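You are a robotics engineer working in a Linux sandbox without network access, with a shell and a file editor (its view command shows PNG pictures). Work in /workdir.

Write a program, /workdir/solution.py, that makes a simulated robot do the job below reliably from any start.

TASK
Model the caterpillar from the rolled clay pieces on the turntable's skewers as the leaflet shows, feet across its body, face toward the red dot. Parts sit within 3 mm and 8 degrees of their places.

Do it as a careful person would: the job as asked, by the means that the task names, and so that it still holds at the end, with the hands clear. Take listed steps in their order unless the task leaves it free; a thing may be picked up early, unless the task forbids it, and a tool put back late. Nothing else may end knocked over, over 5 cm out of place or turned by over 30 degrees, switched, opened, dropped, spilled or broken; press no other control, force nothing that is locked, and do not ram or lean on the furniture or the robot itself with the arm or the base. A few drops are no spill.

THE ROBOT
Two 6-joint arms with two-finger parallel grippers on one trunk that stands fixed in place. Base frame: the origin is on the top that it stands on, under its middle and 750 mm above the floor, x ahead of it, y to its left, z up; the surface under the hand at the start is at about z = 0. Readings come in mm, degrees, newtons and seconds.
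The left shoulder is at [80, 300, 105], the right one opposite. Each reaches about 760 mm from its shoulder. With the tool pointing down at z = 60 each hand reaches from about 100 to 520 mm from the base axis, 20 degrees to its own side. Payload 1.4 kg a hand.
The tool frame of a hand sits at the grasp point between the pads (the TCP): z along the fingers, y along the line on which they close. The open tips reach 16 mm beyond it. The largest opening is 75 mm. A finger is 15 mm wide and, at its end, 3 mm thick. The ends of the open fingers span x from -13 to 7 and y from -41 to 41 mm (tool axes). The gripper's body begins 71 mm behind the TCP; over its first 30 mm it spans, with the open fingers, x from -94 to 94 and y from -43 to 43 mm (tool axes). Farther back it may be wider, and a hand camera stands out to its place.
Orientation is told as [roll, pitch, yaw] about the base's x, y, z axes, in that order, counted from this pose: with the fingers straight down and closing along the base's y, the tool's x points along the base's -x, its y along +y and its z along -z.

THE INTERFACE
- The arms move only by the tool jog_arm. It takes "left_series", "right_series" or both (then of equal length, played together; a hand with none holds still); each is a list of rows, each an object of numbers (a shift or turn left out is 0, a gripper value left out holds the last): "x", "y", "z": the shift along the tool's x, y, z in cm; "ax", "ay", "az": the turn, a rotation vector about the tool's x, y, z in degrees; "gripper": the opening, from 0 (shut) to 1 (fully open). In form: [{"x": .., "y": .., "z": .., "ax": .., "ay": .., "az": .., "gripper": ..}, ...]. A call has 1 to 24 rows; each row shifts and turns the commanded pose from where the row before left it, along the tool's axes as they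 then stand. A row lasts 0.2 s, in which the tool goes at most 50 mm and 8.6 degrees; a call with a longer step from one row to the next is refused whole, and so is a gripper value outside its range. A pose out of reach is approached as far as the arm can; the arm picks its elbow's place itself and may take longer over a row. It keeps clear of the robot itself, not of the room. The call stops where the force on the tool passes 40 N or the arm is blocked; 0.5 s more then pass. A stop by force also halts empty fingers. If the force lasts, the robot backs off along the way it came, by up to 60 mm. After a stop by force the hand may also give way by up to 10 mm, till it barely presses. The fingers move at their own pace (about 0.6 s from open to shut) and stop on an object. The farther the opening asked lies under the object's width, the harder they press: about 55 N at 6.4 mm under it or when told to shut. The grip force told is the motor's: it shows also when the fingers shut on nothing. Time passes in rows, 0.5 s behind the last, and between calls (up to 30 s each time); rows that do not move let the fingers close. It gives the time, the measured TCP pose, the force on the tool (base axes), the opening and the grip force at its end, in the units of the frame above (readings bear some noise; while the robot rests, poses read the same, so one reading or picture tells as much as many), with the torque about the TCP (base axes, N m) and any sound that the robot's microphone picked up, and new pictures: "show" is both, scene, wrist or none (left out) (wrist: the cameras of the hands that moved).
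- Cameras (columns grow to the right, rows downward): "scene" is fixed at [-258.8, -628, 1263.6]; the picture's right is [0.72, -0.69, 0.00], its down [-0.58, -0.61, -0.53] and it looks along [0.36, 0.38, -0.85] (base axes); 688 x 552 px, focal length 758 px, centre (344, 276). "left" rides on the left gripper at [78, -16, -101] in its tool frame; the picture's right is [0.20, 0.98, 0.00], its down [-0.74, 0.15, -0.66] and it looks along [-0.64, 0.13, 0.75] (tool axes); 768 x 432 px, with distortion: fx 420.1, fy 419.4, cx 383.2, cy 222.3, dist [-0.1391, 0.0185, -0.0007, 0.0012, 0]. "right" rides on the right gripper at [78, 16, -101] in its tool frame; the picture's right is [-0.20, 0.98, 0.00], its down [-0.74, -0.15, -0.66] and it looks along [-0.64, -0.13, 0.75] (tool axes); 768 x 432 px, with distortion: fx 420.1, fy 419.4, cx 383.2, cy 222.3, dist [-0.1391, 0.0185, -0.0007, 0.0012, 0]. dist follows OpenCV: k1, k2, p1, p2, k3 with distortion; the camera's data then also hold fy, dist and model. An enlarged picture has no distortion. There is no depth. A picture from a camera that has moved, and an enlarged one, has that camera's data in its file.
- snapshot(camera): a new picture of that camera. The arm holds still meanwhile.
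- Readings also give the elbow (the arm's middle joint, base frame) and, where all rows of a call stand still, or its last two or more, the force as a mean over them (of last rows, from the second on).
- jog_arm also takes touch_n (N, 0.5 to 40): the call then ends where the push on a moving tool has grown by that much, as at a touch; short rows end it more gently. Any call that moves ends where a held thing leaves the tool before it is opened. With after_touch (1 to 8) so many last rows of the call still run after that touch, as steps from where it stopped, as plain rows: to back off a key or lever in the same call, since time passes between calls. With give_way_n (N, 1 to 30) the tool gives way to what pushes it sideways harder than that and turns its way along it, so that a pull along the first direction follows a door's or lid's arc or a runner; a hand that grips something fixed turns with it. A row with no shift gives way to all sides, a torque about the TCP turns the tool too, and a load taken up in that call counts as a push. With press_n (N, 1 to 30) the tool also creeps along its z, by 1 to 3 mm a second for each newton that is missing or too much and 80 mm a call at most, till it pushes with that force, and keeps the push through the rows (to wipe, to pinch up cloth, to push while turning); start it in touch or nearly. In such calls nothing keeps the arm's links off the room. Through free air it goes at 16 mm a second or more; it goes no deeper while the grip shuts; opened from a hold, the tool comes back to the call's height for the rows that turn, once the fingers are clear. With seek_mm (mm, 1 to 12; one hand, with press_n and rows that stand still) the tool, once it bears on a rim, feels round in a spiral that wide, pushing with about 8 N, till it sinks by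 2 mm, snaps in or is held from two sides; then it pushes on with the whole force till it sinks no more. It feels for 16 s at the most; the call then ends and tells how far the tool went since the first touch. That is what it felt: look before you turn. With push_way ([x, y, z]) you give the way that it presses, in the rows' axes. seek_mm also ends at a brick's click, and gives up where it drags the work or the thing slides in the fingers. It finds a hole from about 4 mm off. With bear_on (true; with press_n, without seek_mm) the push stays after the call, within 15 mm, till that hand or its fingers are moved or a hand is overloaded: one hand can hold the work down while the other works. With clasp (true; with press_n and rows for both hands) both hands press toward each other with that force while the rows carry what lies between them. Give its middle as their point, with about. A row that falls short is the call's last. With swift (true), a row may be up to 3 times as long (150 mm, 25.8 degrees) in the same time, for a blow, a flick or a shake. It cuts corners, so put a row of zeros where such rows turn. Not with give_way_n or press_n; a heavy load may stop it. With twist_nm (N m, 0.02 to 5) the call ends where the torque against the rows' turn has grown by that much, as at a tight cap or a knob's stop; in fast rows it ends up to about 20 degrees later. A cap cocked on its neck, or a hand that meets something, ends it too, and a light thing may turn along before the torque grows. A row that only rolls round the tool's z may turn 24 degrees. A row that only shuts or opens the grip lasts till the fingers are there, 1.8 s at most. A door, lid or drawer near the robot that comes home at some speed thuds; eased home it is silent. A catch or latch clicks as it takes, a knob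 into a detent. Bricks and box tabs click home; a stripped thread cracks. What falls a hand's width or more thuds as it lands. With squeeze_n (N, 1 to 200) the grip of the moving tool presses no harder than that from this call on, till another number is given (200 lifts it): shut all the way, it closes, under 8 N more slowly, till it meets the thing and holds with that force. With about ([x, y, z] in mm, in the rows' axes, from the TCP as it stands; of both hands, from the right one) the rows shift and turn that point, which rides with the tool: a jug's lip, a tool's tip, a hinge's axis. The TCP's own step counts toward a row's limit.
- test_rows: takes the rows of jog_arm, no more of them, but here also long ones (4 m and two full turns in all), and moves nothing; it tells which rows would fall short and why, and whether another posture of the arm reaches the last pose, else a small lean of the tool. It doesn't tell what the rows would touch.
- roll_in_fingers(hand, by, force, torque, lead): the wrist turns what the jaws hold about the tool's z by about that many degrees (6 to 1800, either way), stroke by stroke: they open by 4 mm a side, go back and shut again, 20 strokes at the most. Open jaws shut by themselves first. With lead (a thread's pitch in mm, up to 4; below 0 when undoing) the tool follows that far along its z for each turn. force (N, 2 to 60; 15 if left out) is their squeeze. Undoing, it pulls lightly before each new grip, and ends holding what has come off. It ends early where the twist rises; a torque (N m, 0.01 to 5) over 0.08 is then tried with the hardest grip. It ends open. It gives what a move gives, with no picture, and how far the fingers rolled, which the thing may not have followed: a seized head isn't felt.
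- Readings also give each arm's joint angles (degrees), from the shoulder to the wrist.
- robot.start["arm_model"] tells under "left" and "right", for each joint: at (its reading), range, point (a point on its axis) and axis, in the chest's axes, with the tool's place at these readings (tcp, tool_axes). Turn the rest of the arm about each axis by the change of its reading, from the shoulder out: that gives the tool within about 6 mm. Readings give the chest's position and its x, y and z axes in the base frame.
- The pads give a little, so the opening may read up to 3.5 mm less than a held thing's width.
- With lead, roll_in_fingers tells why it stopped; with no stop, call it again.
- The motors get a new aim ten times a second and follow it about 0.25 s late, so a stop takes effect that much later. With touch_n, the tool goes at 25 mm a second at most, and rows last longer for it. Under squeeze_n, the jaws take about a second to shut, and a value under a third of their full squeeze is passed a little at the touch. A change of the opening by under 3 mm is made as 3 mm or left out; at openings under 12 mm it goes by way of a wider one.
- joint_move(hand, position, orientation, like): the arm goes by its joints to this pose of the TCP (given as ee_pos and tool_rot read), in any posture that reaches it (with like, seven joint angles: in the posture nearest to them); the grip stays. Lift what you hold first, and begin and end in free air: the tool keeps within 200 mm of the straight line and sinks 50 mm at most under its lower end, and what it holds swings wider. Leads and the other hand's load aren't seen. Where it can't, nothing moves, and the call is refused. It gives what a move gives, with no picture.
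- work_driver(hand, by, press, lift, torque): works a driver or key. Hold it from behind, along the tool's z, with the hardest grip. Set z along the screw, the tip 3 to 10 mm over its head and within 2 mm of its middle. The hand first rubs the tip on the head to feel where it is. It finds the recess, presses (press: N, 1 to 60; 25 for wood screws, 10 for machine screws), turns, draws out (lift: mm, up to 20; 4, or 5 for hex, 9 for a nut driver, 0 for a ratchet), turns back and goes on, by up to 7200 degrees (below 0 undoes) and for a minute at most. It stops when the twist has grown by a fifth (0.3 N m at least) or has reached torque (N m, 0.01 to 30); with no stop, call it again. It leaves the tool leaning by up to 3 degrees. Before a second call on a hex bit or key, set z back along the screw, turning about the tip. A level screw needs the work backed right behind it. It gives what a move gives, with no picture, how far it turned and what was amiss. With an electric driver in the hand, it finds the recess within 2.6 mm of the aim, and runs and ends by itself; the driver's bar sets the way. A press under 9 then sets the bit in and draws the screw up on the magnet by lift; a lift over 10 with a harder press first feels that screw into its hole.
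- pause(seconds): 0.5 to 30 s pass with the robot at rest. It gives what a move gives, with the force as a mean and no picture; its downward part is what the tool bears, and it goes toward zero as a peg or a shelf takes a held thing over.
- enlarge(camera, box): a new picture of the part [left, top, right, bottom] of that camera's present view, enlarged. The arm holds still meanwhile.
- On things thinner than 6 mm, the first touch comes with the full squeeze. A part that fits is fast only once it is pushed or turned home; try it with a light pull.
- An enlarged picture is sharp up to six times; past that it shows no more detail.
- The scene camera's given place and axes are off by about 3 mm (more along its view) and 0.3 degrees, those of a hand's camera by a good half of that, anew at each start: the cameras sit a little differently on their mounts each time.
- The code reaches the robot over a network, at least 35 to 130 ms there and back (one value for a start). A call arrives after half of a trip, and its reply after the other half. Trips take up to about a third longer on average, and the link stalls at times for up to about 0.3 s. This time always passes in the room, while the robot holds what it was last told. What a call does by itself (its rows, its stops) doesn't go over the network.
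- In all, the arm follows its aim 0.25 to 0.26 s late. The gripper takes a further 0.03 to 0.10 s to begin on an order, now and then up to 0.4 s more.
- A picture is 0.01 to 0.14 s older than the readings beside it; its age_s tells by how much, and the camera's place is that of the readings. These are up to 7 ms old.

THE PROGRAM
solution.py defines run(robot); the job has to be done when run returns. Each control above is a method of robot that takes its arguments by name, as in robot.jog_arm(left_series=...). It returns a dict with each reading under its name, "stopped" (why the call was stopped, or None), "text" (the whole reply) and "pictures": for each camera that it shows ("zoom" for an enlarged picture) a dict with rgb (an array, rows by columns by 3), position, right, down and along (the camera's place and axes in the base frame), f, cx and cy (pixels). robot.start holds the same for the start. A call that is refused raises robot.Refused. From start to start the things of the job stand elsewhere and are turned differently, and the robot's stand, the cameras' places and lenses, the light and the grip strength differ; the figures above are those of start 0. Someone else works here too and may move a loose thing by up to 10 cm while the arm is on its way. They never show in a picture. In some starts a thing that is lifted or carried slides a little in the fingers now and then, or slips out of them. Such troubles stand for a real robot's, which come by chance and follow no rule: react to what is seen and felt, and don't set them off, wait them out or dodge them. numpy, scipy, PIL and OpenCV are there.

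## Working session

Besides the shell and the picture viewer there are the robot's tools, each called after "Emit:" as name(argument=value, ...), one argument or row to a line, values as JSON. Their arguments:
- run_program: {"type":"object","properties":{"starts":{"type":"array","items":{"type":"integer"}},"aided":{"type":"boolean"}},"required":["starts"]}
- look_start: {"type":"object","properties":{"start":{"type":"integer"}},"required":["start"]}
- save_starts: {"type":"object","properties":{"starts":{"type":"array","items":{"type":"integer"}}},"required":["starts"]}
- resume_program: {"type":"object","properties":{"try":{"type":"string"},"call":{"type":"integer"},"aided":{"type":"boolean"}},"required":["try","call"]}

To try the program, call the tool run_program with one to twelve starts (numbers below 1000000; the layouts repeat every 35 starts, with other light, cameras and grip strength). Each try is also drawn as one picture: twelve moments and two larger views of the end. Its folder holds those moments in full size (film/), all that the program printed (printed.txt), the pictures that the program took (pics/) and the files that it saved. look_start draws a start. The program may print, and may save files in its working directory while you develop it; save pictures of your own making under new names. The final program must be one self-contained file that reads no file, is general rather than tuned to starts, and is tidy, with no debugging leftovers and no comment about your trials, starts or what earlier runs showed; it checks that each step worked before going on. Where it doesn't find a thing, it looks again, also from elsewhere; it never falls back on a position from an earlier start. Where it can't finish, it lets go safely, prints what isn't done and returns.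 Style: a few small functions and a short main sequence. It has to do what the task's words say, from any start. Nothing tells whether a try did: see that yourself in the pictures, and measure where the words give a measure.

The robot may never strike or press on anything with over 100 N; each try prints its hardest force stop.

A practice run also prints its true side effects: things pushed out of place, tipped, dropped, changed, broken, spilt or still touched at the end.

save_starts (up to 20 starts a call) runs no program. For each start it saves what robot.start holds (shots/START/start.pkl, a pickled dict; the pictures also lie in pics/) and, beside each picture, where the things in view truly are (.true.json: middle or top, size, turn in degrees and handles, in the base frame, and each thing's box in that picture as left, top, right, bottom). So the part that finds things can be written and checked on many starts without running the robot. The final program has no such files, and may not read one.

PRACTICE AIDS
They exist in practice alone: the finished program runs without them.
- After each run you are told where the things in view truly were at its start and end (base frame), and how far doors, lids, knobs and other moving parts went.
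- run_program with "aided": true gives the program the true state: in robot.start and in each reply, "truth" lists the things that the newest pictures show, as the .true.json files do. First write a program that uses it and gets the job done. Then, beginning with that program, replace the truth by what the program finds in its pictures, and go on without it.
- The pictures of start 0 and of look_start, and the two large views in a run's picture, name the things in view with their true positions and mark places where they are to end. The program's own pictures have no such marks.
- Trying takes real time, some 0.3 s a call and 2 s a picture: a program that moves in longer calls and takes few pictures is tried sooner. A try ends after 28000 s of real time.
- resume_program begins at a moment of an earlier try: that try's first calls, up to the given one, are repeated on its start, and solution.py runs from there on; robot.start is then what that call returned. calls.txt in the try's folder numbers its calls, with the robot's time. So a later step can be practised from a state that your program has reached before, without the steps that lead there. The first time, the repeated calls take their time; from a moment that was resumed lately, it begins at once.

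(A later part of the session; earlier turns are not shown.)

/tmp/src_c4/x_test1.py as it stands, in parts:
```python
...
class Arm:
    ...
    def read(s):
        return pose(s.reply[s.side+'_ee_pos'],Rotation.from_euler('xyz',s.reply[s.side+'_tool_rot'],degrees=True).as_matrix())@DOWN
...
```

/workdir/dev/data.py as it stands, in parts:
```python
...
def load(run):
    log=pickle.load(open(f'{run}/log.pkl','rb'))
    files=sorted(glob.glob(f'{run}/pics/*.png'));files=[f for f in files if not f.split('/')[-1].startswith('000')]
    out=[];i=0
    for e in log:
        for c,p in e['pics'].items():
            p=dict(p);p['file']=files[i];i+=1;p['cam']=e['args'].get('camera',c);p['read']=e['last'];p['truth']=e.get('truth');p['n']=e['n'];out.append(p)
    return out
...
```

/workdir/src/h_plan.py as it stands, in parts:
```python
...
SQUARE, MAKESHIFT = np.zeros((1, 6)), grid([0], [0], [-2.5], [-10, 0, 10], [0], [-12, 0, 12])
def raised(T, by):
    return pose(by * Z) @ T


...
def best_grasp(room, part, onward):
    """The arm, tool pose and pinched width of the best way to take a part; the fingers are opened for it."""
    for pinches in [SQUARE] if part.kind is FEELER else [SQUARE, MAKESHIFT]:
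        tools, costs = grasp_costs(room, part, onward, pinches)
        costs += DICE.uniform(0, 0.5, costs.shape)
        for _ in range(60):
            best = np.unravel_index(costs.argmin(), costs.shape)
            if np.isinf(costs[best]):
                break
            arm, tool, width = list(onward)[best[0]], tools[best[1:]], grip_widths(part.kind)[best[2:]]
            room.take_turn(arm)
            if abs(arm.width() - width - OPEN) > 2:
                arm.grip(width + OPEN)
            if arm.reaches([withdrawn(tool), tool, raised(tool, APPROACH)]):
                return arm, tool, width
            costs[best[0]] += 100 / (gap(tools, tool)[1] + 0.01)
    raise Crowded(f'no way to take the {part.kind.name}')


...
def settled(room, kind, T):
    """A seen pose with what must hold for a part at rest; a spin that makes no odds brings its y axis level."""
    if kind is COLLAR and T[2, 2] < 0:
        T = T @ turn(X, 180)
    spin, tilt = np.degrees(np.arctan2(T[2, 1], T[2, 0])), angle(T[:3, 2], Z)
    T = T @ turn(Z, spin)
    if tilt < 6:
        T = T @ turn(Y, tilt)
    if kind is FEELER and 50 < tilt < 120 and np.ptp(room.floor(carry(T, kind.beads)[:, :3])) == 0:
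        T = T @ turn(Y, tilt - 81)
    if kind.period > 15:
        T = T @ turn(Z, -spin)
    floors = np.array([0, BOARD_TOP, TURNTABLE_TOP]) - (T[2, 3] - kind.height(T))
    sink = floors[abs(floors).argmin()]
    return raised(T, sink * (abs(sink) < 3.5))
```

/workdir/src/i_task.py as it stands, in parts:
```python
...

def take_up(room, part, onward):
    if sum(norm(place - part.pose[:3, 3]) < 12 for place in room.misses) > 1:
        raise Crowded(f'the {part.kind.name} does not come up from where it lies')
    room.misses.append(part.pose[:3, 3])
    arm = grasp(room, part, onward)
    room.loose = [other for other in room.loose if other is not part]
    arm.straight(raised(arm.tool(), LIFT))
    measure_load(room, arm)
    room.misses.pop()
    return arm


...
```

Emit:
run_program(
  starts=[192,195,201],
  aided=true,
)

```text
start 192: the program ran to its end; ended at 361 s after 222 calls; force stops 0; side effects: none; picture: runs/056_start192/film.png
truly, at the start (base frame, mm): modelling turntable middle [376.0, 44.0, 74.0], turned -90.0 degrees; pair of clay feet middle [467.0, 234.0, 17.0], turned -94.0 degrees; grey clay ball middle [202.0, 247.0, 34.0], turned -75.0 degrees; pair of clay feet middle [510.0, 280.0, 17.0], turned 95.0 degrees; red clay ball middle [428.0, 409.0, 32.0], turned 174.0 degrees; yellow clay bobble middle [210.0, -327.0, 19.0], turned 134.0 degrees; pair of clay feet middle [191.0, 129.0, 14.0], turned -137.0 degrees; cream clay ball middle [291.0, 308.0, 29.0], turned -69.0 degrees; yellow clay bobble middle [295.0, -327.0, 19.0], turned -77.0 degrees; pair of clay feet middle [358.0, 317.0, 17.0], turned 162.0 degrees; brown clay ball middle [205.0, 397.0, 25.0], turned -48.0 degrees; yellow clay bobble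 middle [357.0, -348.0, 19.0], turned -163.0 degrees; blue clay collar middle [197.0, -154.0, 16.0], turned 36.0 degrees; red clay feeler middle [525.0, -243.0, 6.0], turned 9.0 degrees; caterpillar ware board middle [356.0, 44.0, 12.0], turned -90.0 degrees; caterpillar leaflet middle [628.0, 39.0, 133.0], turned -89.0 degrees
truly, at the end (base frame, mm): modelling turntable middle [376.0, 44.0, 74.0], turned -90.0 degrees; pair of clay feet middle [468.0, 215.0, 17.0], turned -95.0 degrees; grey clay ball middle [202.0, 247.0, 34.0], turned -75.0 degrees; pair of clay feet middle [510.0, 280.0, 17.0], turned 95.0 degrees; red clay ball middle [428.0, 409.0, 32.0], turned 174.0 degrees; yellow clay bobble middle [210.0, -327.0, 19.0], turned 134.0 degrees; pair of clay feet middle [191.0, 129.0, 14.0], turned -138.0 degrees; cream clay ball middle [291.0, 308.0, 29.0], turned -69.0 degrees; yellow clay bobble middle [295.0, -327.0, 19.0], turned -77.0 degrees; pair of clay feet middle [358.0, 317.0, 17.0], turned 162.0 degrees; brown clay ball middle [205.0, 397.0, 25.0], turned -48.0 degrees; yellow clay bobble middle [357.0, -348.0, 19.0], turned -163.0 degrees; blue clay collar middle [174.0, -146.0, 6.0], turned 36.0 degrees; green clay head middle [322.0, -211.0, 35.0], turned -63.0 degrees; red clay feeler middle [541.0, -251.0, 6.0], turned 152.0 degrees; red clay feeler middle [184.0, -209.0, 10.0], turned -52.0 degrees
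feeler [ 182.2 -224.4   10.4] moved [-9.3 15.2 -2. ] cost 2.3 -> 1.0
feeler [ 528.5 -229.7    8.4] moved [15.3 -8.1  0. ] cost inf -> 0.0
feeler [ 543.8 -237.8    8.4] moved [ 1.8 -2.2 -0. ] cost 0.0 -> 0.0
pair of feet [481.4 235.4  16.5] moved [  0.6 -18.7  -0. ] cost 0.1 -> 0.0
collar [ 201.6 -145.    15.5] moved [-24.7   9.5 -14. ] cost 0.7 -> inf
built 0 t 361.4 calls 214 pics 53

start 195: the program ran to its end; ended at 372 s after 226 calls; force stops 0; side effects: none; picture: runs/056_start195/film.png
truly, at the start (base frame, mm): modelling turntable middle [376.0, -156.0, 74.0], turned -90.0 degrees; pair of clay feet middle [297.0, 118.0, 17.0], turned 119.0 degrees; grey clay ball middle [395.0, 122.0, 34.0], turned -157.0 degrees; pair of clay feet middle [427.0, 290.0, 7.0], turned 119.0 degrees; red clay ball middle [201.0, 44.0, 32.0], turned 97.0 degrees; yellow clay bobble middle [343.0, -342.0, 19.0], turned -43.0 degrees; pair of clay feet middle [323.0, 184.0, 17.0], turned -19.0 degrees; cream clay ball middle [198.0, 229.0, 29.0], turned 117.0 degrees; yellow clay bobble middle [329.0, -577.0, 9.0], turned 153.0 degrees; pair of clay feet middle [488.0, 99.0, 17.0], turned -24.0 degrees; brown clay ball middle [461.0, 191.0, 25.0], turned 23.0 degrees; yellow clay bobble middle [220.0, -514.0, 19.0], turned 69.0 degrees; blue clay collar middle [331.0, -465.0, 16.0], turned 64.0 degrees; green clay head middle [485.0, -463.0, 35.0], turned 136.0 degrees; red clay feeler middle [433.0, -386.0, 16.0], turned -58.0 degrees; red clay feeler middle [183.0, -411.0, 6.0], turned -163.0 degrees
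truly, at the end (base frame, mm): modelling turntable middle [376.0, -156.0, 74.0], turned -90.0 degrees; grey clay ball middle [395.0, 122.0, 34.0], turned -157.0 degrees; pair of clay feet middle [427.0, 290.0, 7.0], turned 119.0 degrees; yellow clay bobble middle [343.0, -342.0, 19.0], turned -43.0 degrees; cream clay ball middle [198.0, 229.0, 29.0], turned 116.0 degrees; yellow clay bobble middle [329.0, -577.0, 9.0], turned 153.0 degrees; pair of clay feet middle [488.0, 99.0, 17.0], turned -24.0 degrees; brown clay ball middle [461.0, 191.0, 25.0], turned 23.0 degrees; yellow clay bobble middle [220.0, -514.0, 19.0], turned 69.0 degrees; blue clay collar middle [338.0, -447.0, 16.0], turned 65.0 degrees; green clay head middle [485.0, -463.0, 35.0], turned 136.0 degrees; red clay feeler middle [431.0, -373.0, 16.0], turned -52.0 degrees; red clay feeler middle [171.0, -392.0, 6.0], turned -147.0 degrees
feeler [ 406.2 -430.7   18.4] moved [-3.  15.7 -0. ] cost 0.0 -> 0.0
feeler [ 167.9 -438.3    8.4] moved [-9.5  0.9 -0. ] cost inf -> 4.2
feeler [ 158.4 -437.4    8.4] moved [-1.2 18.5  0. ] cost 4.2 -> 0.0
pair of feet [366.9 153.8  16.5] moved [ -8.4 -16.9  -0. ] cost 1.0 -> 0.0
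collar [ 308.7 -493.4   15.5] moved [ 9.4 16.   0. ] cost 0.0 -> 0.0
built 0 t 372.4 calls 221 pics 53

start 201: the program ran to its end; ended at 381 s after 243 calls; force stops 0; side effects: none; picture: runs/056_start201/film.png
truly, at the start (base frame, mm): modelling turntable middle [376.0, -156.0, 74.0], turned -90.0 degrees; pair of clay feet middle [662.0, 130.0, 7.0], turned 85.0 degrees; grey clay ball middle [365.0, 77.0, 34.0], turned 82.0 degrees; pair of clay feet middle [198.0, 53.0, 17.0], turned -149.0 degrees; red clay ball middle [402.0, 208.0, 32.0], turned 172.0 degrees; yellow clay bobble middle [305.0, -481.0, 19.0], turned -43.0 degrees; pair of clay feet middle [249.0, 106.0, 17.0], turned -87.0 degrees; cream clay ball middle [348.0, 374.0, 19.0], turned -62.0 degrees; yellow clay bobble middle [348.0, -382.0, 19.0], turned -96.0 degrees; pair of clay feet middle [168.0, 171.0, 7.0], turned -70.0 degrees; brown clay ball middle [431.0, 109.0, 25.0], turned -57.0 degrees; yellow clay bobble middle [437.0, -517.0, 19.0], turned -127.0 degrees; green clay head middle [251.0, -392.0, 35.0], turned -105.0 degrees; red clay feeler middle [196.0, -345.0, 13.0], turned -103.0 degrees; red clay feeler middle [262.0, -311.0, 16.0], turned 150.0 degrees; caterpillar ware board middle [356.0, -156.0, 12.0], turned -90.0 degrees
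truly, at the end (base frame, mm): modelling turntable middle [376.0, -156.0, 74.0], turned -90.0 degrees; pair of clay feet middle [662.0, 130.0, 7.0], turned 85.0 degrees; grey clay ball middle [365.0, 77.0, 34.0], turned 82.0 degrees; pair of clay feet middle [198.0, 53.0, 17.0], turned -149.0 degrees; red clay ball middle [402.0, 208.0, 32.0], turned 172.0 degrees; yellow clay bobble middle [305.0, -481.0, 19.0], turned -43.0 degrees; pair of clay feet middle [250.0, 85.0, 17.0], turned -86.0 degrees; cream clay ball middle [348.0, 374.0, 19.0], turned -62.0 degrees; yellow clay bobble middle [348.0, -382.0, 19.0], turned -96.0 degrees; pair of clay feet middle [168.0, 171.0, 7.0], turned -70.0 degrees; brown clay ball middle [431.0, 109.0, 25.0], turned -57.0 degrees; yellow clay bobble middle [437.0, -517.0, 19.0], turned -127.0 degrees; blue clay collar middle [225.0, -195.0, 16.0], turned 42.0 degrees; green clay head middle [251.0, -392.0, 35.0], turned -105.0 degrees; red clay feeler middle [178.0, -313.0, 6.0], turned -19.0 degrees; red clay feeler middle [266.0, -289.0, 16.0], turned 143.0 degrees
feeler [ 177.8 -336.9    9.2] moved [-14.1   1.   -0.8] cost inf -> 0.0
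feeler [ 163.6 -335.8    8.4] moved [-2.7 10.3 -0. ] cost 0.0 -> 0.0
feeler [ 248.7 -327.7   18.4] moved [ 3.1 23.1  0. ] cost 0.0 -> 0.0
pair of feet [250.1 104.   16.5] moved [ -2.1 -19.7  -0. ] cost 0.7 -> 0.0
collar [ 199.9 -197.    15.5] moved [18.6 -1.4 -0. ] cost 1.0 -> 1.0
built 0 t 381.2 calls 225 pics 53
```

```bash
cd /workdir && python3 - <<'EOF'
def sub(f,a,b):
    s=open(f).read();assert s.count(a)==1,(f,a,s.count(a));open(f,'w').write(s.replace(a,b))
sub('src/h_plan.py',"    return raised(T, sink * (abs(sink) < 3.5))","    return raised(T, max(sink * (abs(sink) < 3.5), floors[0]))")
sub('src/h_plan.py',"else [SQUARE, MAKESHIFT]:\n","else [SQUARE, MAKESHIFT]:  # a feeler is pushed clear instead\n")
sub('src/i_task.py',"def take_up(room, part, onward):\n",'def take_up(room, part, onward):\n    """Grasp and lift a part, and see that it came along; after two failures at one place, room has to be made."""\n')
EOF
./mk.sh final; awk 'length>120{print FNR": too long"}' solution.py; python3 - <<'EOF'
import ast,re,collections
s=open('/workdir/solution.py').read();t=ast.parse(s)
names=[n.name for n in ast.walk(t) if isinstance(n,(ast.FunctionDef,ast.ClassDef))]+[x.id for n in t.body if isinstance(n,ast.Assign) for tg in n.targets for x in ast.walk(tg) if isinstance(x,ast.Name)]
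print('unused:',[n for n in names if len(re.findall(r'\b'+n+r'\b',s))<2 and n not in('run','__init__')])
print('longest:',sorted([(n.end_lineno-n.lineno+1,n.name) for n in ast.walk(t) if isinstance(n,ast.FunctionDef)])[-5:])
print('io/debug:',re.findall(r'.*(?:open\(|pickle|imwrite|truth"|truth\'|print\().*',s))
exec(compile(s,'solution.py','exec'),{})
EOF
cp solution.py final_v2.py; rm -rf /tmp/src_v2; cp -r src /tmp/src_v2; md5sum solution.py
```

```text
1735 solution.py
unused: []
longest: [(21, 'way'), (23, 'spot_parts'), (25, 'best_rest'), (26, 'best_shove'), (27, 'recognise')]
io/debug: ["            print(f'{trouble}; looking again')", "            print(f'{trouble}; looking again')", "        print(f'Not done. Missing: {missing}. Not seen to sit true: {askew}.')", "        print('The caterpillar is done.')"]
78c9cc427c64320ea6d74b22323ff0b7  solution.py
```

Emit:
run_program(
  starts=[227,230,236,243,210,211,212,213,214,215],
  aided=false,
)

```text
start 227: the program ran to its end; ended at 1219 s after 927 calls; force stops 0; side effects: none; picture: runs/057_start227/film.png
truly, at the start (base frame, mm): modelling turntable middle [376.0, 44.0, 74.0], turned -90.0 degrees; pair of clay feet middle [467.0, 234.0, 17.0], turned -94.0 degrees; grey clay ball middle [202.0, 247.0, 34.0], turned -75.0 degrees; pair of clay feet middle [510.0, 280.0, 17.0], turned 95.0 degrees; red clay ball middle [428.0, 409.0, 32.0], turned 174.0 degrees; yellow clay bobble middle [210.0, -327.0, 19.0], turned 134.0 degrees; pair of clay feet middle [191.0, 129.0, 14.0], turned -137.0 degrees; cream clay ball middle [291.0, 308.0, 29.0], turned -69.0 degrees; yellow clay bobble middle [295.0, -327.0, 19.0], turned -77.0 degrees; pair of clay feet middle [358.0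, 317.0, 17.0], turned 162.0 degrees; brown clay ball middle [205.0, 397.0, 25.0], turned -48.0 degrees; yellow clay bobble middle [357.0, -348.0, 19.0], turned -163.0 degrees; blue clay collar middle [197.0, -154.0, 16.0], turned 36.0 degrees; red clay feeler middle [525.0, -243.0, 6.0], turned 9.0 degrees; caterpillar ware board middle [356.0, 44.0, 12.0], turned -90.0 degrees; caterpillar leaflet middle [628.0, 39.0, 133.0], turned -89.0 degrees
truly, at the end (base frame, mm): modelling turntable middle [376.0, 44.0, 74.0], turned -90.0 degrees; pair of clay feet middle [372.0, 102.0, 53.0], turned -89.0 degrees; grey clay ball middle [372.0, 103.0, 83.0], turned -99.0 degrees; pair of clay feet middle [377.0, 7.0, 53.0], turned 90.0 degrees; red clay ball middle [381.0, 52.0, 81.0], turned 109.0 degrees; yellow clay bobble middle [379.0, 7.0, 105.0], turned -154.0 degrees; pair of clay feet middle [367.0, -31.0, 53.0], turned 90.0 degrees; cream clay ball middle [378.0, 8.0, 78.0], turned -157.0 degrees; yellow clay bobble middle [368.0, -31.0, 99.0], turned -153.0 degrees; pair of clay feet middle [382.0, 52.0, 53.0], turned 90.0 degrees; brown clay ball middle [368.0, -30.0, 74.0], turned -131.0 degrees; yellow clay bobble middle [382.0, 52.0, 112.0], turned 135.0 degrees; blue clay collar middle [372.0, 103.0, 112.0], turned 80.0 degrees; green clay head middle [372.0, 103.0, 143.0], turned -88.0 degrees; red clay feeler middle [371.0, 91.0, 174.0], turned -71.0 degrees; red clay feeler middle [373.0, 114.0, 174.0], turned -72.0 degrees
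The caterpillar is done.

start 230: the program ran to its end; ended at 1360 s after 1015 calls; force stops 0; side effects: none; picture: runs/057_start230/film.png
truly, at the start (base frame, mm): modelling turntable middle [376.0, -156.0, 74.0], turned -90.0 degrees; pair of clay feet middle [297.0, 118.0, 17.0], turned 119.0 degrees; grey clay ball middle [395.0, 122.0, 34.0], turned -157.0 degrees; pair of clay feet middle [427.0, 290.0, 7.0], turned 119.0 degrees; red clay ball middle [201.0, 44.0, 32.0], turned 97.0 degrees; yellow clay bobble middle [343.0, -342.0, 19.0], turned -43.0 degrees; pair of clay feet middle [323.0, 184.0, 17.0], turned -19.0 degrees; cream clay ball middle [198.0, 229.0, 29.0], turned 117.0 degrees; yellow clay bobble middle [329.0, -577.0, 9.0], turned 153.0 degrees; pair of clay feet middle [488.0, 99.0, 17.0], turned -24.0 degrees; brown clay ball middle [461.0, 191.0, 25.0], turned 23.0 degrees; yellow clay bobble middle [220.0, -514.0, 19.0], turned 69.0 degrees; blue clay collar middle [331.0, -465.0, 16.0], turned 64.0 degrees; green clay head middle [485.0, -463.0, 35.0], turned 136.0 degrees; red clay feeler middle [433.0, -386.0, 16.0], turned -58.0 degrees; red clay feeler middle [183.0, -411.0, 6.0], turned -163.0 degrees
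truly, at the end (base frame, mm): modelling turntable middle [376.0, -156.0, 74.0], turned -90.0 degrees; pair of clay feet middle [377.0, -193.0, 53.0], turned 89.0 degrees; grey clay ball middle [372.0, -98.0, 83.0], turned 166.0 degrees; pair of clay feet middle [368.0, -231.0, 53.0], turned -90.0 degrees; red clay ball middle [382.0, -147.0, 81.0], turned 15.0 degrees; yellow clay bobble middle [368.0, -230.0, 99.0], turned -35.0 degrees; pair of clay feet middle [382.0, -148.0, 53.0], turned -90.0 degrees; cream clay ball middle [378.0, -192.0, 78.0], turned 74.0 degrees; yellow clay bobble middle [381.0, -147.0, 112.0], turned 176.0 degrees; pair of clay feet middle [372.0, -98.0, 53.0], turned -90.0 degrees; brown clay ball middle [368.0, -230.0, 74.0], turned -169.0 degrees; yellow clay bobble middle [378.0, -193.0, 105.0], turned 123.0 degrees; blue clay collar middle [372.0, -97.0, 112.0], turned 98.0 degrees; green clay head middle [372.0, -97.0, 143.0], turned -88.0 degrees; red clay feeler middle [372.0, -86.0, 174.0], turned -177.0 degrees; red clay feeler middle [373.0, -110.0, 174.0], turned 73.0 degrees
The caterpillar is done.

start 236: the program ran to its end; ended at 1764 s after 1209 calls; force stops 0; side effects: none; picture: runs/057_start236/film.png
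truly, at the start (base frame, mm): modelling turntable middle [376.0, -156.0, 74.0], turned -90.0 degrees; pair of clay feet middle [662.0, 130.0, 7.0], turned 85.0 degrees; grey clay ball middle [365.0, 77.0, 34.0], turned 82.0 degrees; pair of clay feet middle [198.0, 53.0, 17.0], turned -149.0 degrees; red clay ball middle [402.0, 208.0, 32.0], turned 172.0 degrees; yellow clay bobble middle [305.0, -481.0, 19.0], turned -43.0 degrees; pair of clay feet middle [249.0, 106.0, 17.0], turned -87.0 degrees; cream clay ball middle [348.0, 374.0, 19.0], turned -62.0 degrees; yellow clay bobble middle [348.0, -382.0, 19.0], turned -96.0 degrees; pair of clay feet middle [168.0, 171.0, 7.0], turned -70.0 degrees; brown clay ball middle [431.0, 109.0, 25.0], turned -57.0 degrees; yellow clay bobble middle [437.0, -517.0, 19.0], turned -127.0 degrees; blue clay collar middle [206.0, -195.0, 16.0], turned 46.0 degrees; green clay head middle [251.0, -392.0, 35.0], turned -105.0 degrees; red clay feeler middle [196.0, -345.0, 13.0], turned -103.0 degrees; red clay feeler middle [262.0, -311.0, 16.0], turned 150.0 degrees
truly, at the end (base frame, mm): modelling turntable middle [376.0, -156.0, 74.0], turned -90.0 degrees; pair of clay feet middle [367.0, -231.0, 53.0], turned -90.0 degrees; grey clay ball middle [372.0, -97.0, 83.0], turned 6.0 degrees; pair of clay feet middle [382.0, -148.0, 53.0], turned 87.0 degrees; red clay ball middle [382.0, -148.0, 81.0], turned -136.0 degrees; yellow clay bobble middle [382.0, -147.0, 112.0], turned -74.0 degrees; pair of clay feet middle [372.0, -98.0, 53.0], turned -90.0 degrees; cream clay ball middle [378.0, -193.0, 78.0], turned 67.0 degrees; yellow clay bobble middle [368.0, -231.0, 99.0], turned -51.0 degrees; pair of clay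 feet middle [377.0, -193.0, 53.0], turned -90.0 degrees; brown clay ball middle [368.0, -231.0, 74.0], turned -38.0 degrees; yellow clay bobble middle [378.0, -192.0, 105.0], turned -98.0 degrees; blue clay collar middle [371.0, -98.0, 112.0], turned -39.0 degrees; green clay head middle [371.0, -98.0, 143.0], turned -91.0 degrees; red clay feeler middle [370.0, -110.0, 174.0], turned -39.0 degrees; red clay feeler middle [372.0, -87.0, 174.0], turned -173.0 degrees
the grey ball has slipped; looking again
the brown ball does not lie as it did; looking again
The caterpillar is done.

start 243: the program ran to its end; ended at 1172 s after 838 calls; force stops 0; side effects: none; picture: runs/057_start243/film.png
truly, at the start (base frame, mm): modelling turntable middle [370.0, -56.0, 74.0], turned -91.0 degrees; pair of clay feet middle [179.0, 335.0, 10.0], turned 103.0 degrees; grey clay ball middle [327.0, 342.0, 34.0], turned -99.0 degrees; pair of clay feet middle [205.0, 163.0, 17.0], turned -84.0 degrees; red clay ball middle [453.0, 133.0, 32.0], turned -91.0 degrees; yellow clay bobble middle [278.0, -265.0, 19.0], turned -113.0 degrees; pair of clay feet middle [227.0, 335.0, 17.0], turned -6.0 degrees; cream clay ball middle [509.0, 264.0, 29.0], turned -48.0 degrees; yellow clay bobble middle [297.0, -437.0, 19.0], turned -169.0 degrees; pair of clay feet middle [422.0, 350.0, 14.0], turned 24.0 degrees; brown clay ball middle [380.0, 164.0, 25.0], turned -67.0 degrees; yellow clay bobble middle [215.0, -434.0, 19.0], turned -28.0 degrees; blue clay collar middle [368.0, -211.0, 16.0], turned -56.0 degrees; green clay head middle [192.0, -295.0, 35.0], turned 60.0 degrees; red clay feeler middle [447.0, -292.0, 16.0], turned 42.0 degrees;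 red clay feeler middle [431.0, -396.0, 16.0], turned -145.0 degrees
truly, at the end (base frame, mm): modelling turntable middle [370.0, -56.0, 74.0], turned -91.0 degrees; pair of clay feet middle [360.0, -131.0, 53.0], turned -91.0 degrees; grey clay ball middle [367.0, 1.0, 83.0], turned -162.0 degrees; pair of clay feet middle [366.0, 2.0, 53.0], turned -91.0 degrees; red clay ball middle [377.0, -49.0, 81.0], turned -144.0 degrees; yellow clay bobble middle [376.0, -48.0, 112.0], turned -41.0 degrees; pair of clay feet middle [371.0, -94.0, 53.0], turned -91.0 degrees; cream clay ball middle [371.0, -93.0, 78.0], turned 160.0 degrees; yellow clay bobble middle [371.0, -93.0, 105.0], turned -34.0 degrees; pair of clay feet middle [376.0, -48.0, 53.0], turned -92.0 degrees; brown clay ball middle [361.0, -131.0, 74.0], turned 33.0 degrees; yellow clay bobble middle [360.0, -131.0, 99.0], turned -29.0 degrees; blue clay collar middle [367.0, 2.0, 112.0], turned -85.0 degrees; green clay head middle [367.0, 1.0, 143.0], turned -91.0 degrees; red clay feeler middle [366.0, -11.0, 174.0], turned -20.0 degrees; red clay feeler middle [367.0, 14.0, 174.0], turned 61.0 degrees
The caterpillar is done.

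start 210: the program ran to its end; ended at 1474 s after 996 calls; force stops 0; side effects: none; picture: runs/057_start210/film.png
truly, at the start (base frame, mm): modelling turntable middle [376.0, -156.0, 74.0], turned -90.0 degrees; pair of clay feet middle [429.0, 31.0, 17.0], turned -159.0 degrees; grey clay ball middle [372.0, 392.0, 25.0], turned 41.0 degrees; pair of clay feet middle [385.0, 104.0, 17.0], turned 25.0 degrees; red clay ball middle [286.0, 369.0, 23.0], turned 157.0 degrees; yellow clay bobble middle [441.0, -490.0, 19.0], turned 150.0 degrees; pair of clay feet middle [371.0, 176.0, 17.0], turned -155.0 degrees; cream clay ball middle [548.0, 166.0, 19.0], turned -101.0 degrees; yellow clay bobble middle [178.0, -441.0, 9.0], turned 116.0 degrees; pair of clay feet middle [207.0, 77.0, 17.0], turned 146.0 degrees; brown clay ball middle [208.0, 151.0, 25.0], turned 69.0 degrees; yellow clay bobble middle [236.0, -470.0, 19.0], turned -48.0 degrees; blue clay collar middle [266.0, -407.0, 16.0], turned 81.0 degrees; green clay head middle [321.0, -477.0, 35.0], turned -97.0 degrees; red clay feeler middle [466.0, -348.0, 16.0], turned 107.0 degrees; red clay feeler middle [226.0, -343.0, 16.0], turned 73.0 degrees
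truly, at the end (base frame, mm): modelling turntable middle [376.0, -156.0, 74.0], turned -90.0 degrees; pair of clay feet middle [368.0, -231.0, 53.0], turned -90.0 degrees; grey clay ball middle [372.0, -97.0, 83.0], turned 118.0 degrees; pair of clay feet middle [382.0, -148.0, 53.0], turned 89.0 degrees; red clay ball middle [382.0, -148.0, 81.0], turned 16.0 degrees; yellow clay bobble middle [368.0, -231.0, 99.0], turned -40.0 degrees; pair of clay feet middle [372.0, -99.0, 53.0], turned -92.0 degrees; cream clay ball middle [379.0, -193.0, 78.0], turned 102.0 degrees; yellow clay bobble middle [381.0, -148.0, 112.0], turned 151.0 degrees; pair of clay feet middle [378.0, -193.0, 53.0], turned -90.0 degrees; brown clay ball middle [369.0, -231.0, 74.0], turned 11.0 degrees; yellow clay bobble middle [378.0, -193.0, 105.0], turned 90.0 degrees; blue clay collar middle [371.0, -98.0, 112.0], turned 70.0 degrees; green clay head middle [371.0, -97.0, 143.0], turned -91.0 degrees; red clay feeler middle [371.0, -110.0, 174.0], turned -179.0 degrees; red clay feeler middle [372.0, -85.0, 174.0], turned 0.0 degrees
the pair of feet does not lie as it did; looking again
the pair of feet has slipped; looking again
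the red ball does not lie as it did; looking again
The caterpillar is done.

start 211: the program ran to its end; ended at 1622 s after 1175 calls; force stops 0; side effects: none; picture: runs/057_start211/film.png
truly, at the start (base frame, mm): modelling turntable middle [365.0, -152.0, 74.0], turned -91.0 degrees; pair of clay feet middle [199.0, 211.0, 17.0], turned 172.0 degrees; grey clay ball middle [375.0, 184.0, 34.0], turned -153.0 degrees; pair of clay feet middle [232.0, 143.0, 17.0], turned 37.0 degrees; red clay ball middle [481.0, 183.0, 32.0], turned 161.0 degrees; yellow clay bobble middle [191.0, -336.0, 19.0], turned -144.0 degrees; pair of clay feet middle [200.0, 9.0, 17.0], turned 128.0 degrees; cream clay ball middle [276.0, 372.0, 20.0], turned 36.0 degrees; yellow clay bobble middle [437.0, -427.0, 19.0], turned -114.0 degrees; pair of clay feet middle [371.0, 255.0, 14.0], turned 27.0 degrees; brown clay ball middle [132.0, 120.0, 16.0], turned -95.0 degrees; yellow clay bobble middle [389.0, -354.0, 19.0], turned 152.0 degrees; blue clay collar middle [177.0, -441.0, 14.0], turned 39.0 degrees; green clay head middle [262.0, -523.0, 35.0], turned 3.0 degrees; red clay feeler middle [207.0, -529.0, 16.0], turned 93.0 degrees; red clay feeler middle [405.0, -516.0, 16.0], turned -58.0 degrees
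truly, at the end (base frame, mm): modelling turntable middle [365.0, -152.0, 74.0], turned -91.0 degrees; pair of clay feet middle [367.0, -189.0, 53.0], turned 89.0 degrees; grey clay ball middle [363.0, -94.0, 83.0], turned 166.0 degrees; pair of clay feet middle [362.0, -94.0, 53.0], turned -91.0 degrees; red clay ball middle [371.0, -144.0, 81.0], turned 14.0 degrees; yellow clay bobble middle [371.0, -144.0, 112.0], turned -68.0 degrees; pair of clay feet middle [372.0, -144.0, 53.0], turned 86.0 degrees; cream clay ball middle [367.0, -189.0, 78.0], turned -82.0 degrees; yellow clay bobble middle [367.0, -189.0, 105.0], turned -23.0 degrees; pair of clay feet middle [356.0, -226.0, 53.0], turned 89.0 degrees; brown clay ball middle [356.0, -227.0, 74.0], turned 140.0 degrees; yellow clay bobble middle [356.0, -227.0, 99.0], turned 106.0 degrees; blue clay collar middle [361.0, -94.0, 112.0], turned 171.0 degrees; green clay head middle [362.0, -95.0, 143.0], turned -90.0 degrees; red clay feeler middle [362.0, -84.0, 174.0], turned 109.0 degrees; red clay feeler middle [361.0, -107.0, 174.0], turned -37.0 degrees
The caterpillar is done.

start 212: the program ran to its end; ended at 1380 s after 941 calls; force stops 0; side effects: none; picture: runs/057_start212/film.png
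truly, at the start (base frame, mm): modelling turntable middle [326.0, -106.0, 74.0], turned -90.0 degrees; pair of clay feet middle [117.0, 39.0, 7.0], turned 154.0 degrees; grey clay ball middle [156.0, 133.0, 34.0], turned 179.0 degrees; pair of clay feet middle [281.0, 396.0, 7.0], turned -16.0 degrees; red clay ball middle [414.0, 205.0, 32.0], turned 4.0 degrees; yellow clay bobble middle [112.0, -196.0, 9.0], turned 151.0 degrees; pair of clay feet middle [319.0, 196.0, 17.0], turned 97.0 degrees; cream clay ball middle [371.0, 120.0, 29.0], turned -38.0 degrees; yellow clay bobble middle [399.0, -449.0, 19.0], turned -104.0 degrees; pair of clay feet middle [204.0, 126.0, 17.0], turned 37.0 degrees; brown clay ball middle [331.0, 385.0, 17.0], turned -20.0 degrees; yellow clay bobble middle [152.0, -408.0, 19.0], turned -55.0 degrees; blue clay collar middle [316.0, -243.0, 16.0], turned -156.0 degrees; green clay head middle [293.0, -483.0, 35.0], turned 97.0 degrees; red clay feeler middle [274.0, -361.0, 16.0], turned 120.0 degrees; red clay feeler middle [201.0, -306.0, 16.0], turned 112.0 degrees
truly, at the end (base frame, mm): modelling turntable middle [326.0, -106.0, 74.0], turned -90.0 degrees; pair of clay feet middle [327.0, -143.0, 53.0], turned 90.0 degrees; grey clay ball middle [322.0, -48.0, 83.0], turned 169.0 degrees; pair of clay feet middle [317.0, -181.0, 53.0], turned 88.0 degrees; red clay ball middle [332.0, -98.0, 81.0], turned -131.0 degrees; yellow clay bobble middle [332.0, -99.0, 112.0], turned 120.0 degrees; pair of clay feet middle [332.0, -98.0, 53.0], turned 89.0 degrees; cream clay ball middle [328.0, -143.0, 78.0], turned 67.0 degrees; yellow clay bobble middle [328.0, -143.0, 105.0], turned 106.0 degrees; pair of clay feet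 middle [322.0, -49.0, 53.0], turned -88.0 degrees; brown clay ball middle [318.0, -180.0, 74.0], turned 54.0 degrees; yellow clay bobble middle [318.0, -181.0, 99.0], turned -26.0 degrees; blue clay collar middle [322.0, -48.0, 112.0], turned 135.0 degrees; green clay head middle [321.0, -48.0, 143.0], turned -90.0 degrees; red clay feeler middle [322.0, -60.0, 174.0], turned 25.0 degrees; red clay feeler middle [320.0, -35.0, 174.0], turned -89.0 degrees
the fingers missed the pair of feet; looking again
the fingers missed the pair of feet; looking again
The caterpillar is done.

start 213: the program ran to its end; ended at 1320 s after 948 calls; force stops 0; side effects: none; picture: runs/057_start213/film.png
truly, at the start (base frame, mm): modelling turntable middle [376.0, -256.0, 74.0], turned -90.0 degrees; pair of clay feet middle [360.0, 48.0, 17.0], turned 155.0 degrees; grey clay ball middle [306.0, 284.0, 25.0], turned 9.0 degrees; pair of clay feet middle [204.0, 140.0, 17.0], turned 118.0 degrees; red clay ball middle [481.0, 107.0, 32.0], turned 162.0 degrees; yellow clay bobble middle [319.0, -471.0, 19.0], turned -77.0 degrees; pair of clay feet middle [190.0, 39.0, 15.0], turned -78.0 degrees; cream clay ball middle [65.0, -48.0, 19.0], turned 60.0 degrees; yellow clay bobble middle [431.0, -558.0, 19.0], turned 177.0 degrees; pair of clay feet middle [283.0, -58.0, 17.0], turned 53.0 degrees; brown clay ball middle [507.0, 5.0, 25.0], turned 101.0 degrees; blue clay collar middle [197.0, -167.0, 16.0], turned -148.0 degrees; green clay head middle [120.0, -514.0, 24.0], turned 24.0 degrees; red clay feeler middle [387.0, -564.0, 16.0], turned 70.0 degrees; caterpillar ware board middle [356.0, -256.0, 12.0], turned -90.0 degrees; caterpillar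 leaflet middle [627.0, -249.0, 133.0], turned -90.0 degrees
truly, at the end (base frame, mm): modelling turntable middle [376.0, -256.0, 74.0], turned -90.0 degrees; pair of clay feet middle [372.0, -198.0, 53.0], turned 90.0 degrees; grey clay ball middle [372.0, -197.0, 83.0], turned 63.0 degrees; pair of clay feet middle [368.0, -331.0, 53.0], turned 89.0 degrees; red clay ball middle [382.0, -248.0, 81.0], turned 145.0 degrees; yellow clay bobble middle [378.0, -293.0, 105.0], turned 118.0 degrees; pair of clay feet middle [378.0, -292.0, 53.0], turned 90.0 degrees; cream clay ball middle [378.0, -292.0, 78.0], turned -52.0 degrees; yellow clay bobble middle [382.0, -248.0, 112.0], turned 162.0 degrees; pair of clay feet middle [382.0, -248.0, 53.0], turned 90.0 degrees; brown clay ball middle [368.0, -331.0, 74.0], turned -172.0 degrees; yellow clay bobble middle [368.0, -331.0, 99.0], turned -96.0 degrees; blue clay collar middle [371.0, -198.0, 112.0], turned -124.0 degrees; green clay head middle [372.0, -197.0, 143.0], turned -90.0 degrees; red clay feeler middle [372.0, -211.0, 174.0], turned 175.0 degrees; red clay feeler middle [374.0, -186.0, 174.0], turned 45.0 degrees
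The caterpillar is done.

start 214: the program ran to its end; ended at 2708 s after 2128 calls; force stops 0; side effects: none; picture: runs/057_start214/film.png
truly, at the start (base frame, mm): modelling turntable middle [372.0, -39.0, 74.0], turned -90.0 degrees; pair of clay feet middle [164.0, 263.0, 7.0], turned -164.0 degrees; grey clay ball middle [480.0, 333.0, 34.0], turned -129.0 degrees; pair of clay feet middle [199.0, 208.0, 17.0], turned -69.0 degrees; red clay ball middle [355.0, 351.0, 32.0], turned 154.0 degrees; yellow clay bobble middle [164.0, -318.0, 9.0], turned 137.0 degrees; cream clay ball middle [383.0, 183.0, 29.0], turned 158.0 degrees; yellow clay bobble middle [287.0, -280.0, 19.0], turned 59.0 degrees; pair of clay feet middle [220.0, 354.0, 17.0], turned 115.0 degrees; brown clay ball middle [371.0, 292.0, 25.0], turned -45.0 degrees; yellow clay bobble middle [227.0, -405.0, 19.0], turned -177.0 degrees; blue clay collar middle [300.0, -436.0, 16.0], turned 153.0 degrees; green clay head middle [431.0, -289.0, 35.0], turned 147.0 degrees; red clay feeler middle [185.0, -142.0, 23.0], turned 155.0 degrees; red clay feeler middle [242.0, -306.0, 16.0], turned -92.0 degrees; caterpillar ware board middle [352.0, -39.0, 12.0], turned -90.0 degrees
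truly, at the end (base frame, mm): modelling turntable middle [372.0, -39.0, 74.0], turned -90.0 degrees; grey clay ball middle [369.0, 19.0, 83.0], turned 148.0 degrees; red clay ball middle [378.0, -30.0, 81.0], turned 21.0 degrees; yellow clay bobble middle [378.0, -31.0, 112.0], turned -132.0 degrees; pair of clay feet middle [368.0, 20.0, 53.0], turned -90.0 degrees; cream clay ball middle [374.0, -75.0, 78.0], turned -104.0 degrees; yellow clay bobble middle [363.0, -114.0, 99.0], turned 57.0 degrees; pair of clay feet middle [378.0, -31.0, 53.0], turned 86.0 degrees; brown clay ball middle [363.0, -114.0, 74.0], turned -165.0 degrees; yellow clay bobble middle [374.0, -75.0, 105.0], turned -164.0 degrees; blue clay collar middle [368.0, 20.0, 112.0], turned 161.0 degrees; green clay head middle [368.0, 20.0, 143.0], turned -92.0 degrees; red clay feeler middle [368.0, 9.0, 174.0], turned -134.0 degrees; red clay feeler middle [366.0, 32.0, 174.0], turned 13.0 degrees
The caterpillar is done.

start 215: the program ran to its end; ended at 1573 s after 1098 calls; force stops 0; side effects: none; picture: runs/057_start215/film.png
truly, at the start (base frame, mm): modelling turntable middle [376.0, -56.0, 74.0], turned -90.0 degrees; pair of clay feet middle [285.0, 267.0, 17.0], turned -93.0 degrees; grey clay ball middle [201.0, 239.0, 34.0], turned -94.0 degrees; pair of clay feet middle [489.0, 287.0, 17.0], turned -16.0 degrees; red clay ball middle [66.0, 153.0, 23.0], turned 29.0 degrees; yellow clay bobble middle [379.0, -358.0, 19.0], turned 139.0 degrees; pair of clay feet middle [202.0, 340.0, 17.0], turned 162.0 degrees; cream clay ball middle [321.0, 209.0, 29.0], turned -54.0 degrees; yellow clay bobble middle [198.0, 3.0, 19.0], turned -60.0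 degrees; pair of clay feet middle [411.0, 277.0, 17.0], turned 10.0 degrees; brown clay ball middle [434.0, 188.0, 25.0], turned 92.0 degrees; yellow clay bobble middle [404.0, -220.0, 19.0], turned -90.0 degrees; blue clay collar middle [363.0, -269.0, 16.0], turned 93.0 degrees; green clay head middle [424.0, -481.0, 25.0], turned 166.0 degrees; red clay feeler middle [245.0, -382.0, 16.0], turned 77.0 degrees; red clay feeler middle [480.0, -271.0, 16.0], turned 111.0 degrees
truly, at the end (base frame, mm): modelling turntable middle [376.0, -56.0, 74.0], turned -90.0 degrees; pair of clay feet middle [372.0, 3.0, 53.0], turned 90.0 degrees; grey clay ball middle [372.0, 3.0, 83.0], turned 122.0 degrees; pair of clay feet middle [378.0, -92.0, 53.0], turned -94.0 degrees; red clay ball middle [382.0, -47.0, 81.0], turned -77.0 degrees; yellow clay bobble middle [382.0, -48.0, 112.0], turned 2.0 degrees; pair of clay feet middle [367.0, -131.0, 53.0], turned 90.0 degrees; cream clay ball middle [378.0, -93.0, 78.0], turned -30.0 degrees; yellow clay bobble middle [368.0, -131.0, 99.0], turned -90.0 degrees; pair of clay feet middle [382.0, -49.0, 53.0], turned 89.0 degrees; brown clay ball middle [368.0, -131.0, 74.0], turned 122.0 degrees; yellow clay bobble middle [378.0, -92.0, 105.0], turned -121.0 degrees; blue clay collar middle [371.0, 2.0, 112.0], turned 77.0 degrees; green clay head middle [372.0, 2.0, 143.0], turned -90.0 degrees; red clay feeler middle [371.0, -10.0, 174.0], turned 17.0 degrees; red clay feeler middle [370.0, 14.0, 174.0], turned -17.0 degrees
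the cream ball does not lie as it did; looking again
The caterpillar is done.
```

```bash
cd /workdir; cat dev/sheet.py; tail -3 runs/057_start214/calls.txt; ls runs/057_start214/pics | wc -l; ls runs/057_start214/pics | sort -n | tail -3
```

```text
import sys,glob,cv2,json,numpy as np
d=glob.glob(f'/workdir/runs/{sys.argv[1]}')[0];a,b=int(sys.argv[2]),int(sys.argv[3]);lo=float(sys.argv[4]) if len(sys.argv)>4 else 600;cols=int(sys.argv[5]) if len(sys.argv)>5 else 8
num=lambda p:int(p.split('/')[-1].split('_')[0])
P=[p for p in sorted(glob.glob(d+'/pics/*_zoom.png'),key=num) if a<=num(p)<=b and json.load(open(p[:-3]+'json'))['f']>lo]
w=1860//cols;h=w*9//16;ims=[cv2.resize(cv2.imread(p),(w,h),interpolation=cv2.INTER_AREA) for p in P]
for im,p in zip(ims,P): cv2.putText(im,str(num(p)),(3,14),0,.5,(255,0,0),2)
ims+=[np.zeros((h,w,3),np.uint8)]*(-len(ims)%cols)
cv2.imwrite('/workdir/viz/m.png',np.vstack([np.hstack(ims[i:i+cols]) for i in range(0,len(ims),cols)]));print(len(P))
2126 2702.8 s enlarge
2127 2703.2 s enlarge
2128 2707.8 s jog_arm
1406
2199_zoom.png
2200_zoom.json
2200_zoom.png
```

View /workdir/runs/057_start214/film.png

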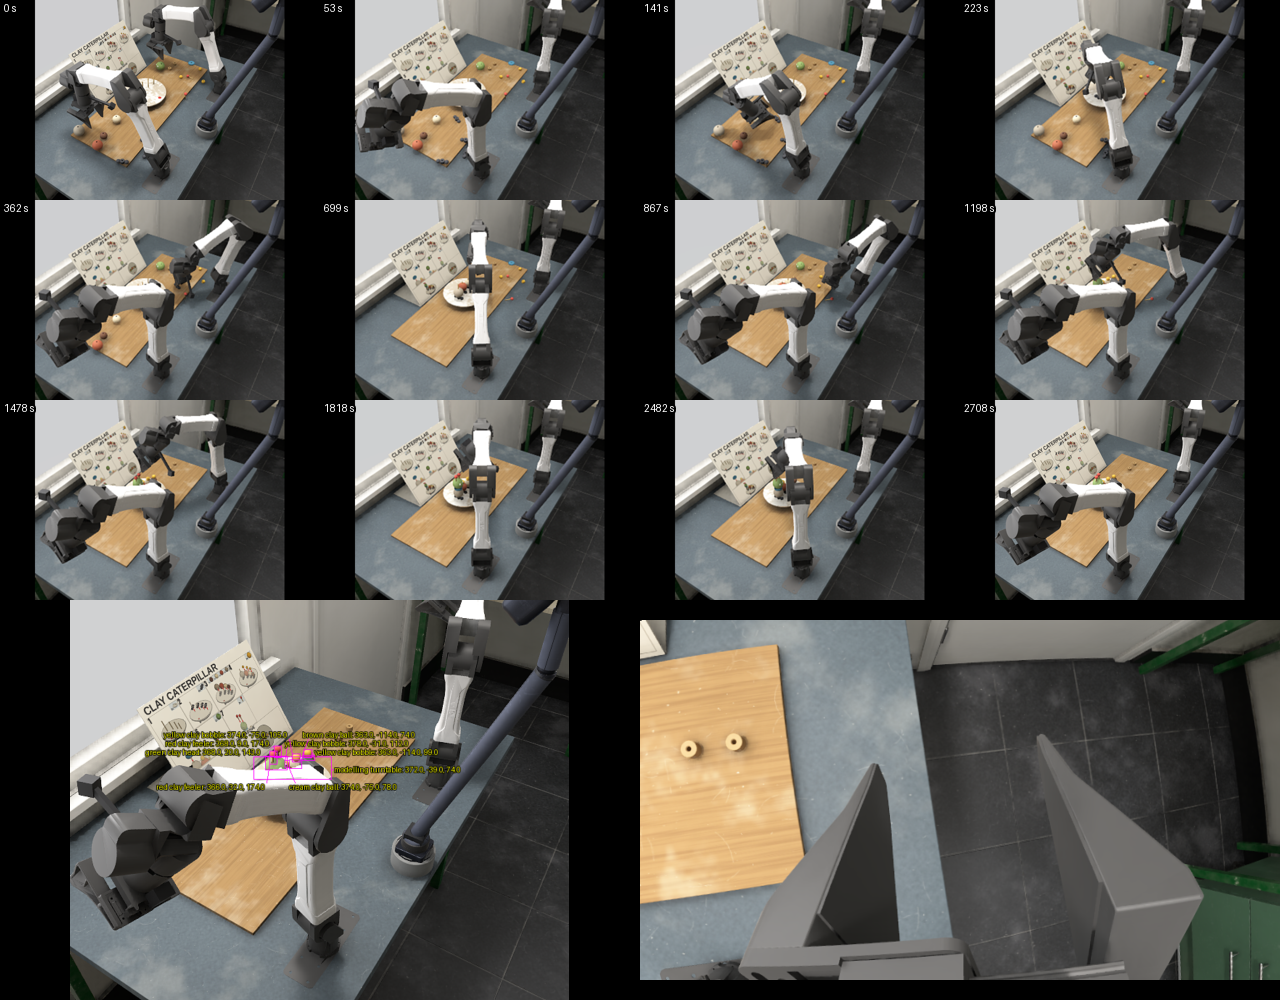

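```bash
cd /workdir && cat > solution.py <<'EOF'
def run(robot):
    seen = {}
    for camera in ('scene', 'left', 'right'):
        for t in robot.snapshot(camera=camera).get('truth', []):
            seen[t['name'], tuple(t['centre'])] = (t.get('tilt'), t.get('yaw'))
    print('; '.join(f"{k[0].split()[-1]} {k[1][1]:.0f} tilt {v[0]}" for k, v in seen.items()))
EOF
python3 - <<'EOF'
import glob,json,cv2,numpy as np
d='/workdir/runs/057_start214'
num=lambda p:int(p.split('/')[-1].split('_')[0])
P=[p for p in sorted(glob.glob(d+'/pics/*_zoom.png'),key=num) if num(p)>1150]
F=[json.load(open(p[:-3]+'json')) for p in P]
print(F[0].keys())
print(' '.join(f"{num(p)}:{f['f']:.0f}" for p,f in zip(P,F))[:3000])
EOF
```

```text
dict_keys(['position', 'right', 'down', 'along', 'f', 'cx', 'cy', 'age_s'])
1151:345 1152:1293 1153:823 1159:569 1161:536 1163:522 1165:530 1167:530 1169:545 1171:545 1176:345 1177:1307 1178:840 1183:599 1185:561 1187:556 1189:558 1191:551 1193:549 1195:557 1197:563 1204:345 1205:1442 1206:848 1208:345 1209:1083 1211:345 1212:1320 1213:798 1225:581 1231:536 1233:535 1235:539 1237:536 1239:535 1241:532 1243:536 1245:538 1247:540 1258:345 1259:1384 1260:836 1273:566 1275:525 1277:526 1279:521 1281:516 1283:496 1285:490 1287:488 1289:490 1291:491 1297:345 1298:1446 1299:846 1304:594 1306:560 1308:564 1310:554 1312:553 1314:551 1316:555 1318:553 1320:550 1329:345 1330:1338 1331:855 1337:560 1340:522 1342:522 1344:517 1346:512 1348:489 1350:488 1352:486 1354:482 1356:481 1363:345 1364:1431 1365:844 1373:596 1377:558 1379:557 1381:559 1383:552 1385:549 1387:536 1389:536 1394:345 1395:1304 1396:836 1404:562 1407:526 1409:521 1411:522 1413:511 1415:511 1417:510 1419:509 1421:504 1426:345 1427:1420 1428:831 1430:345 1431:1106 1433:345 1434:1317 1435:795 1441:594 1444:554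 1446:571 1448:578 1450:577 1452:576 1454:570 1461:345 1462:1400 1463:839 1469:594 1476:552 1478:557 1480:561 1482:561 1484:559 1486:554 1488:548 1493:345 1494:1367 1495:842 1503:594 1506:554 1508:568 1510:583 1512:581 1514:587 1516:575 1525:345 1526:1388 1527:839 1535:596 1538:555 1540:552 1542:547 1544:546 1546:548 1548:546 1550:538 1552:534 1558:345 1559:1378 1560:842 1567:600 1571:554 1573:570 1575:586 1577:588 1579:583 1581:580 1583:581 1589:345 1590:1390 1591:834 1596:592 1600:548 1602:550 1604:541 1606:537 1608:539 1611:536 1613:525 1621:345 1622:1371 1623:845 1633:598 1638:556 1640:581 1642:589 1644:588 1646:592 1648:592 1650:591 1652:586 1658:345 1659:1389 1660:839 1666:597 1668:556 1670:559 1672:564 1674:560 1676:563 1678:560 1680:557 1682:551 1687:345 1688:1386 1689:849 1699:596 1706:554 1708:582 1710:582 1712:574 1714:580 1716:577 1718:576 1723:345 1724:1389 1725:831 1734:598 1736:555 1738:556 1740:556 1742:558 1744:555 1746:551 1748:552 1750:548 1755:345 1756:1379 1757:847 1763:596 1768:552 1770:573 1772:585 1774:582 1776:578 1778:583 1780:579 1786:345 1787:1379 1788:827 1798:595 1802:554 1804:557 1806:553 1808:555 1810:561 1812:560 1814:558 1819:345 1820:1368 1821:847 1832:600 1835:555 1837:568 1839:577 1841:573 1843:576 1845:571 1847:572 1854:345 1855:1401 1856:843 1865:591 1868:557 1870:550 1872:548 1874:550 1876:545 1878:539 1880:536 1885:345 1886:1380 1887:849 1893:602 1896:559 1899:576 1901:584 1903:583 1905:586 1907:586 1915:345 1916:1388 1917:842 1919:345 1920:1391 1922:345 1923:1295 1924:827 1929:595 1931:556 1933:558 1935:554 1937:553 1939:548 1941:549 1943:550 1945:545 1950:345 1951:1313 1952:841 1959:597 1964:557 1966:559 1968:561 1970:566 1972:561 1974:551 1976:547 1983:345 1984:1411 1985:821 1991:598 1997:554 1999:558 2001:554 2003:543 2005:549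 2007:550 2010:551 2012:548 2017:345 2018:1322 2019:846 2021:345 2022:1389 2024:345 2025:1378 2026:826 2034:595 2036:556 2038:562 2040:557 2042:563 2044:566 2046:573 2048:570 2053:345 2054:1381 205
```

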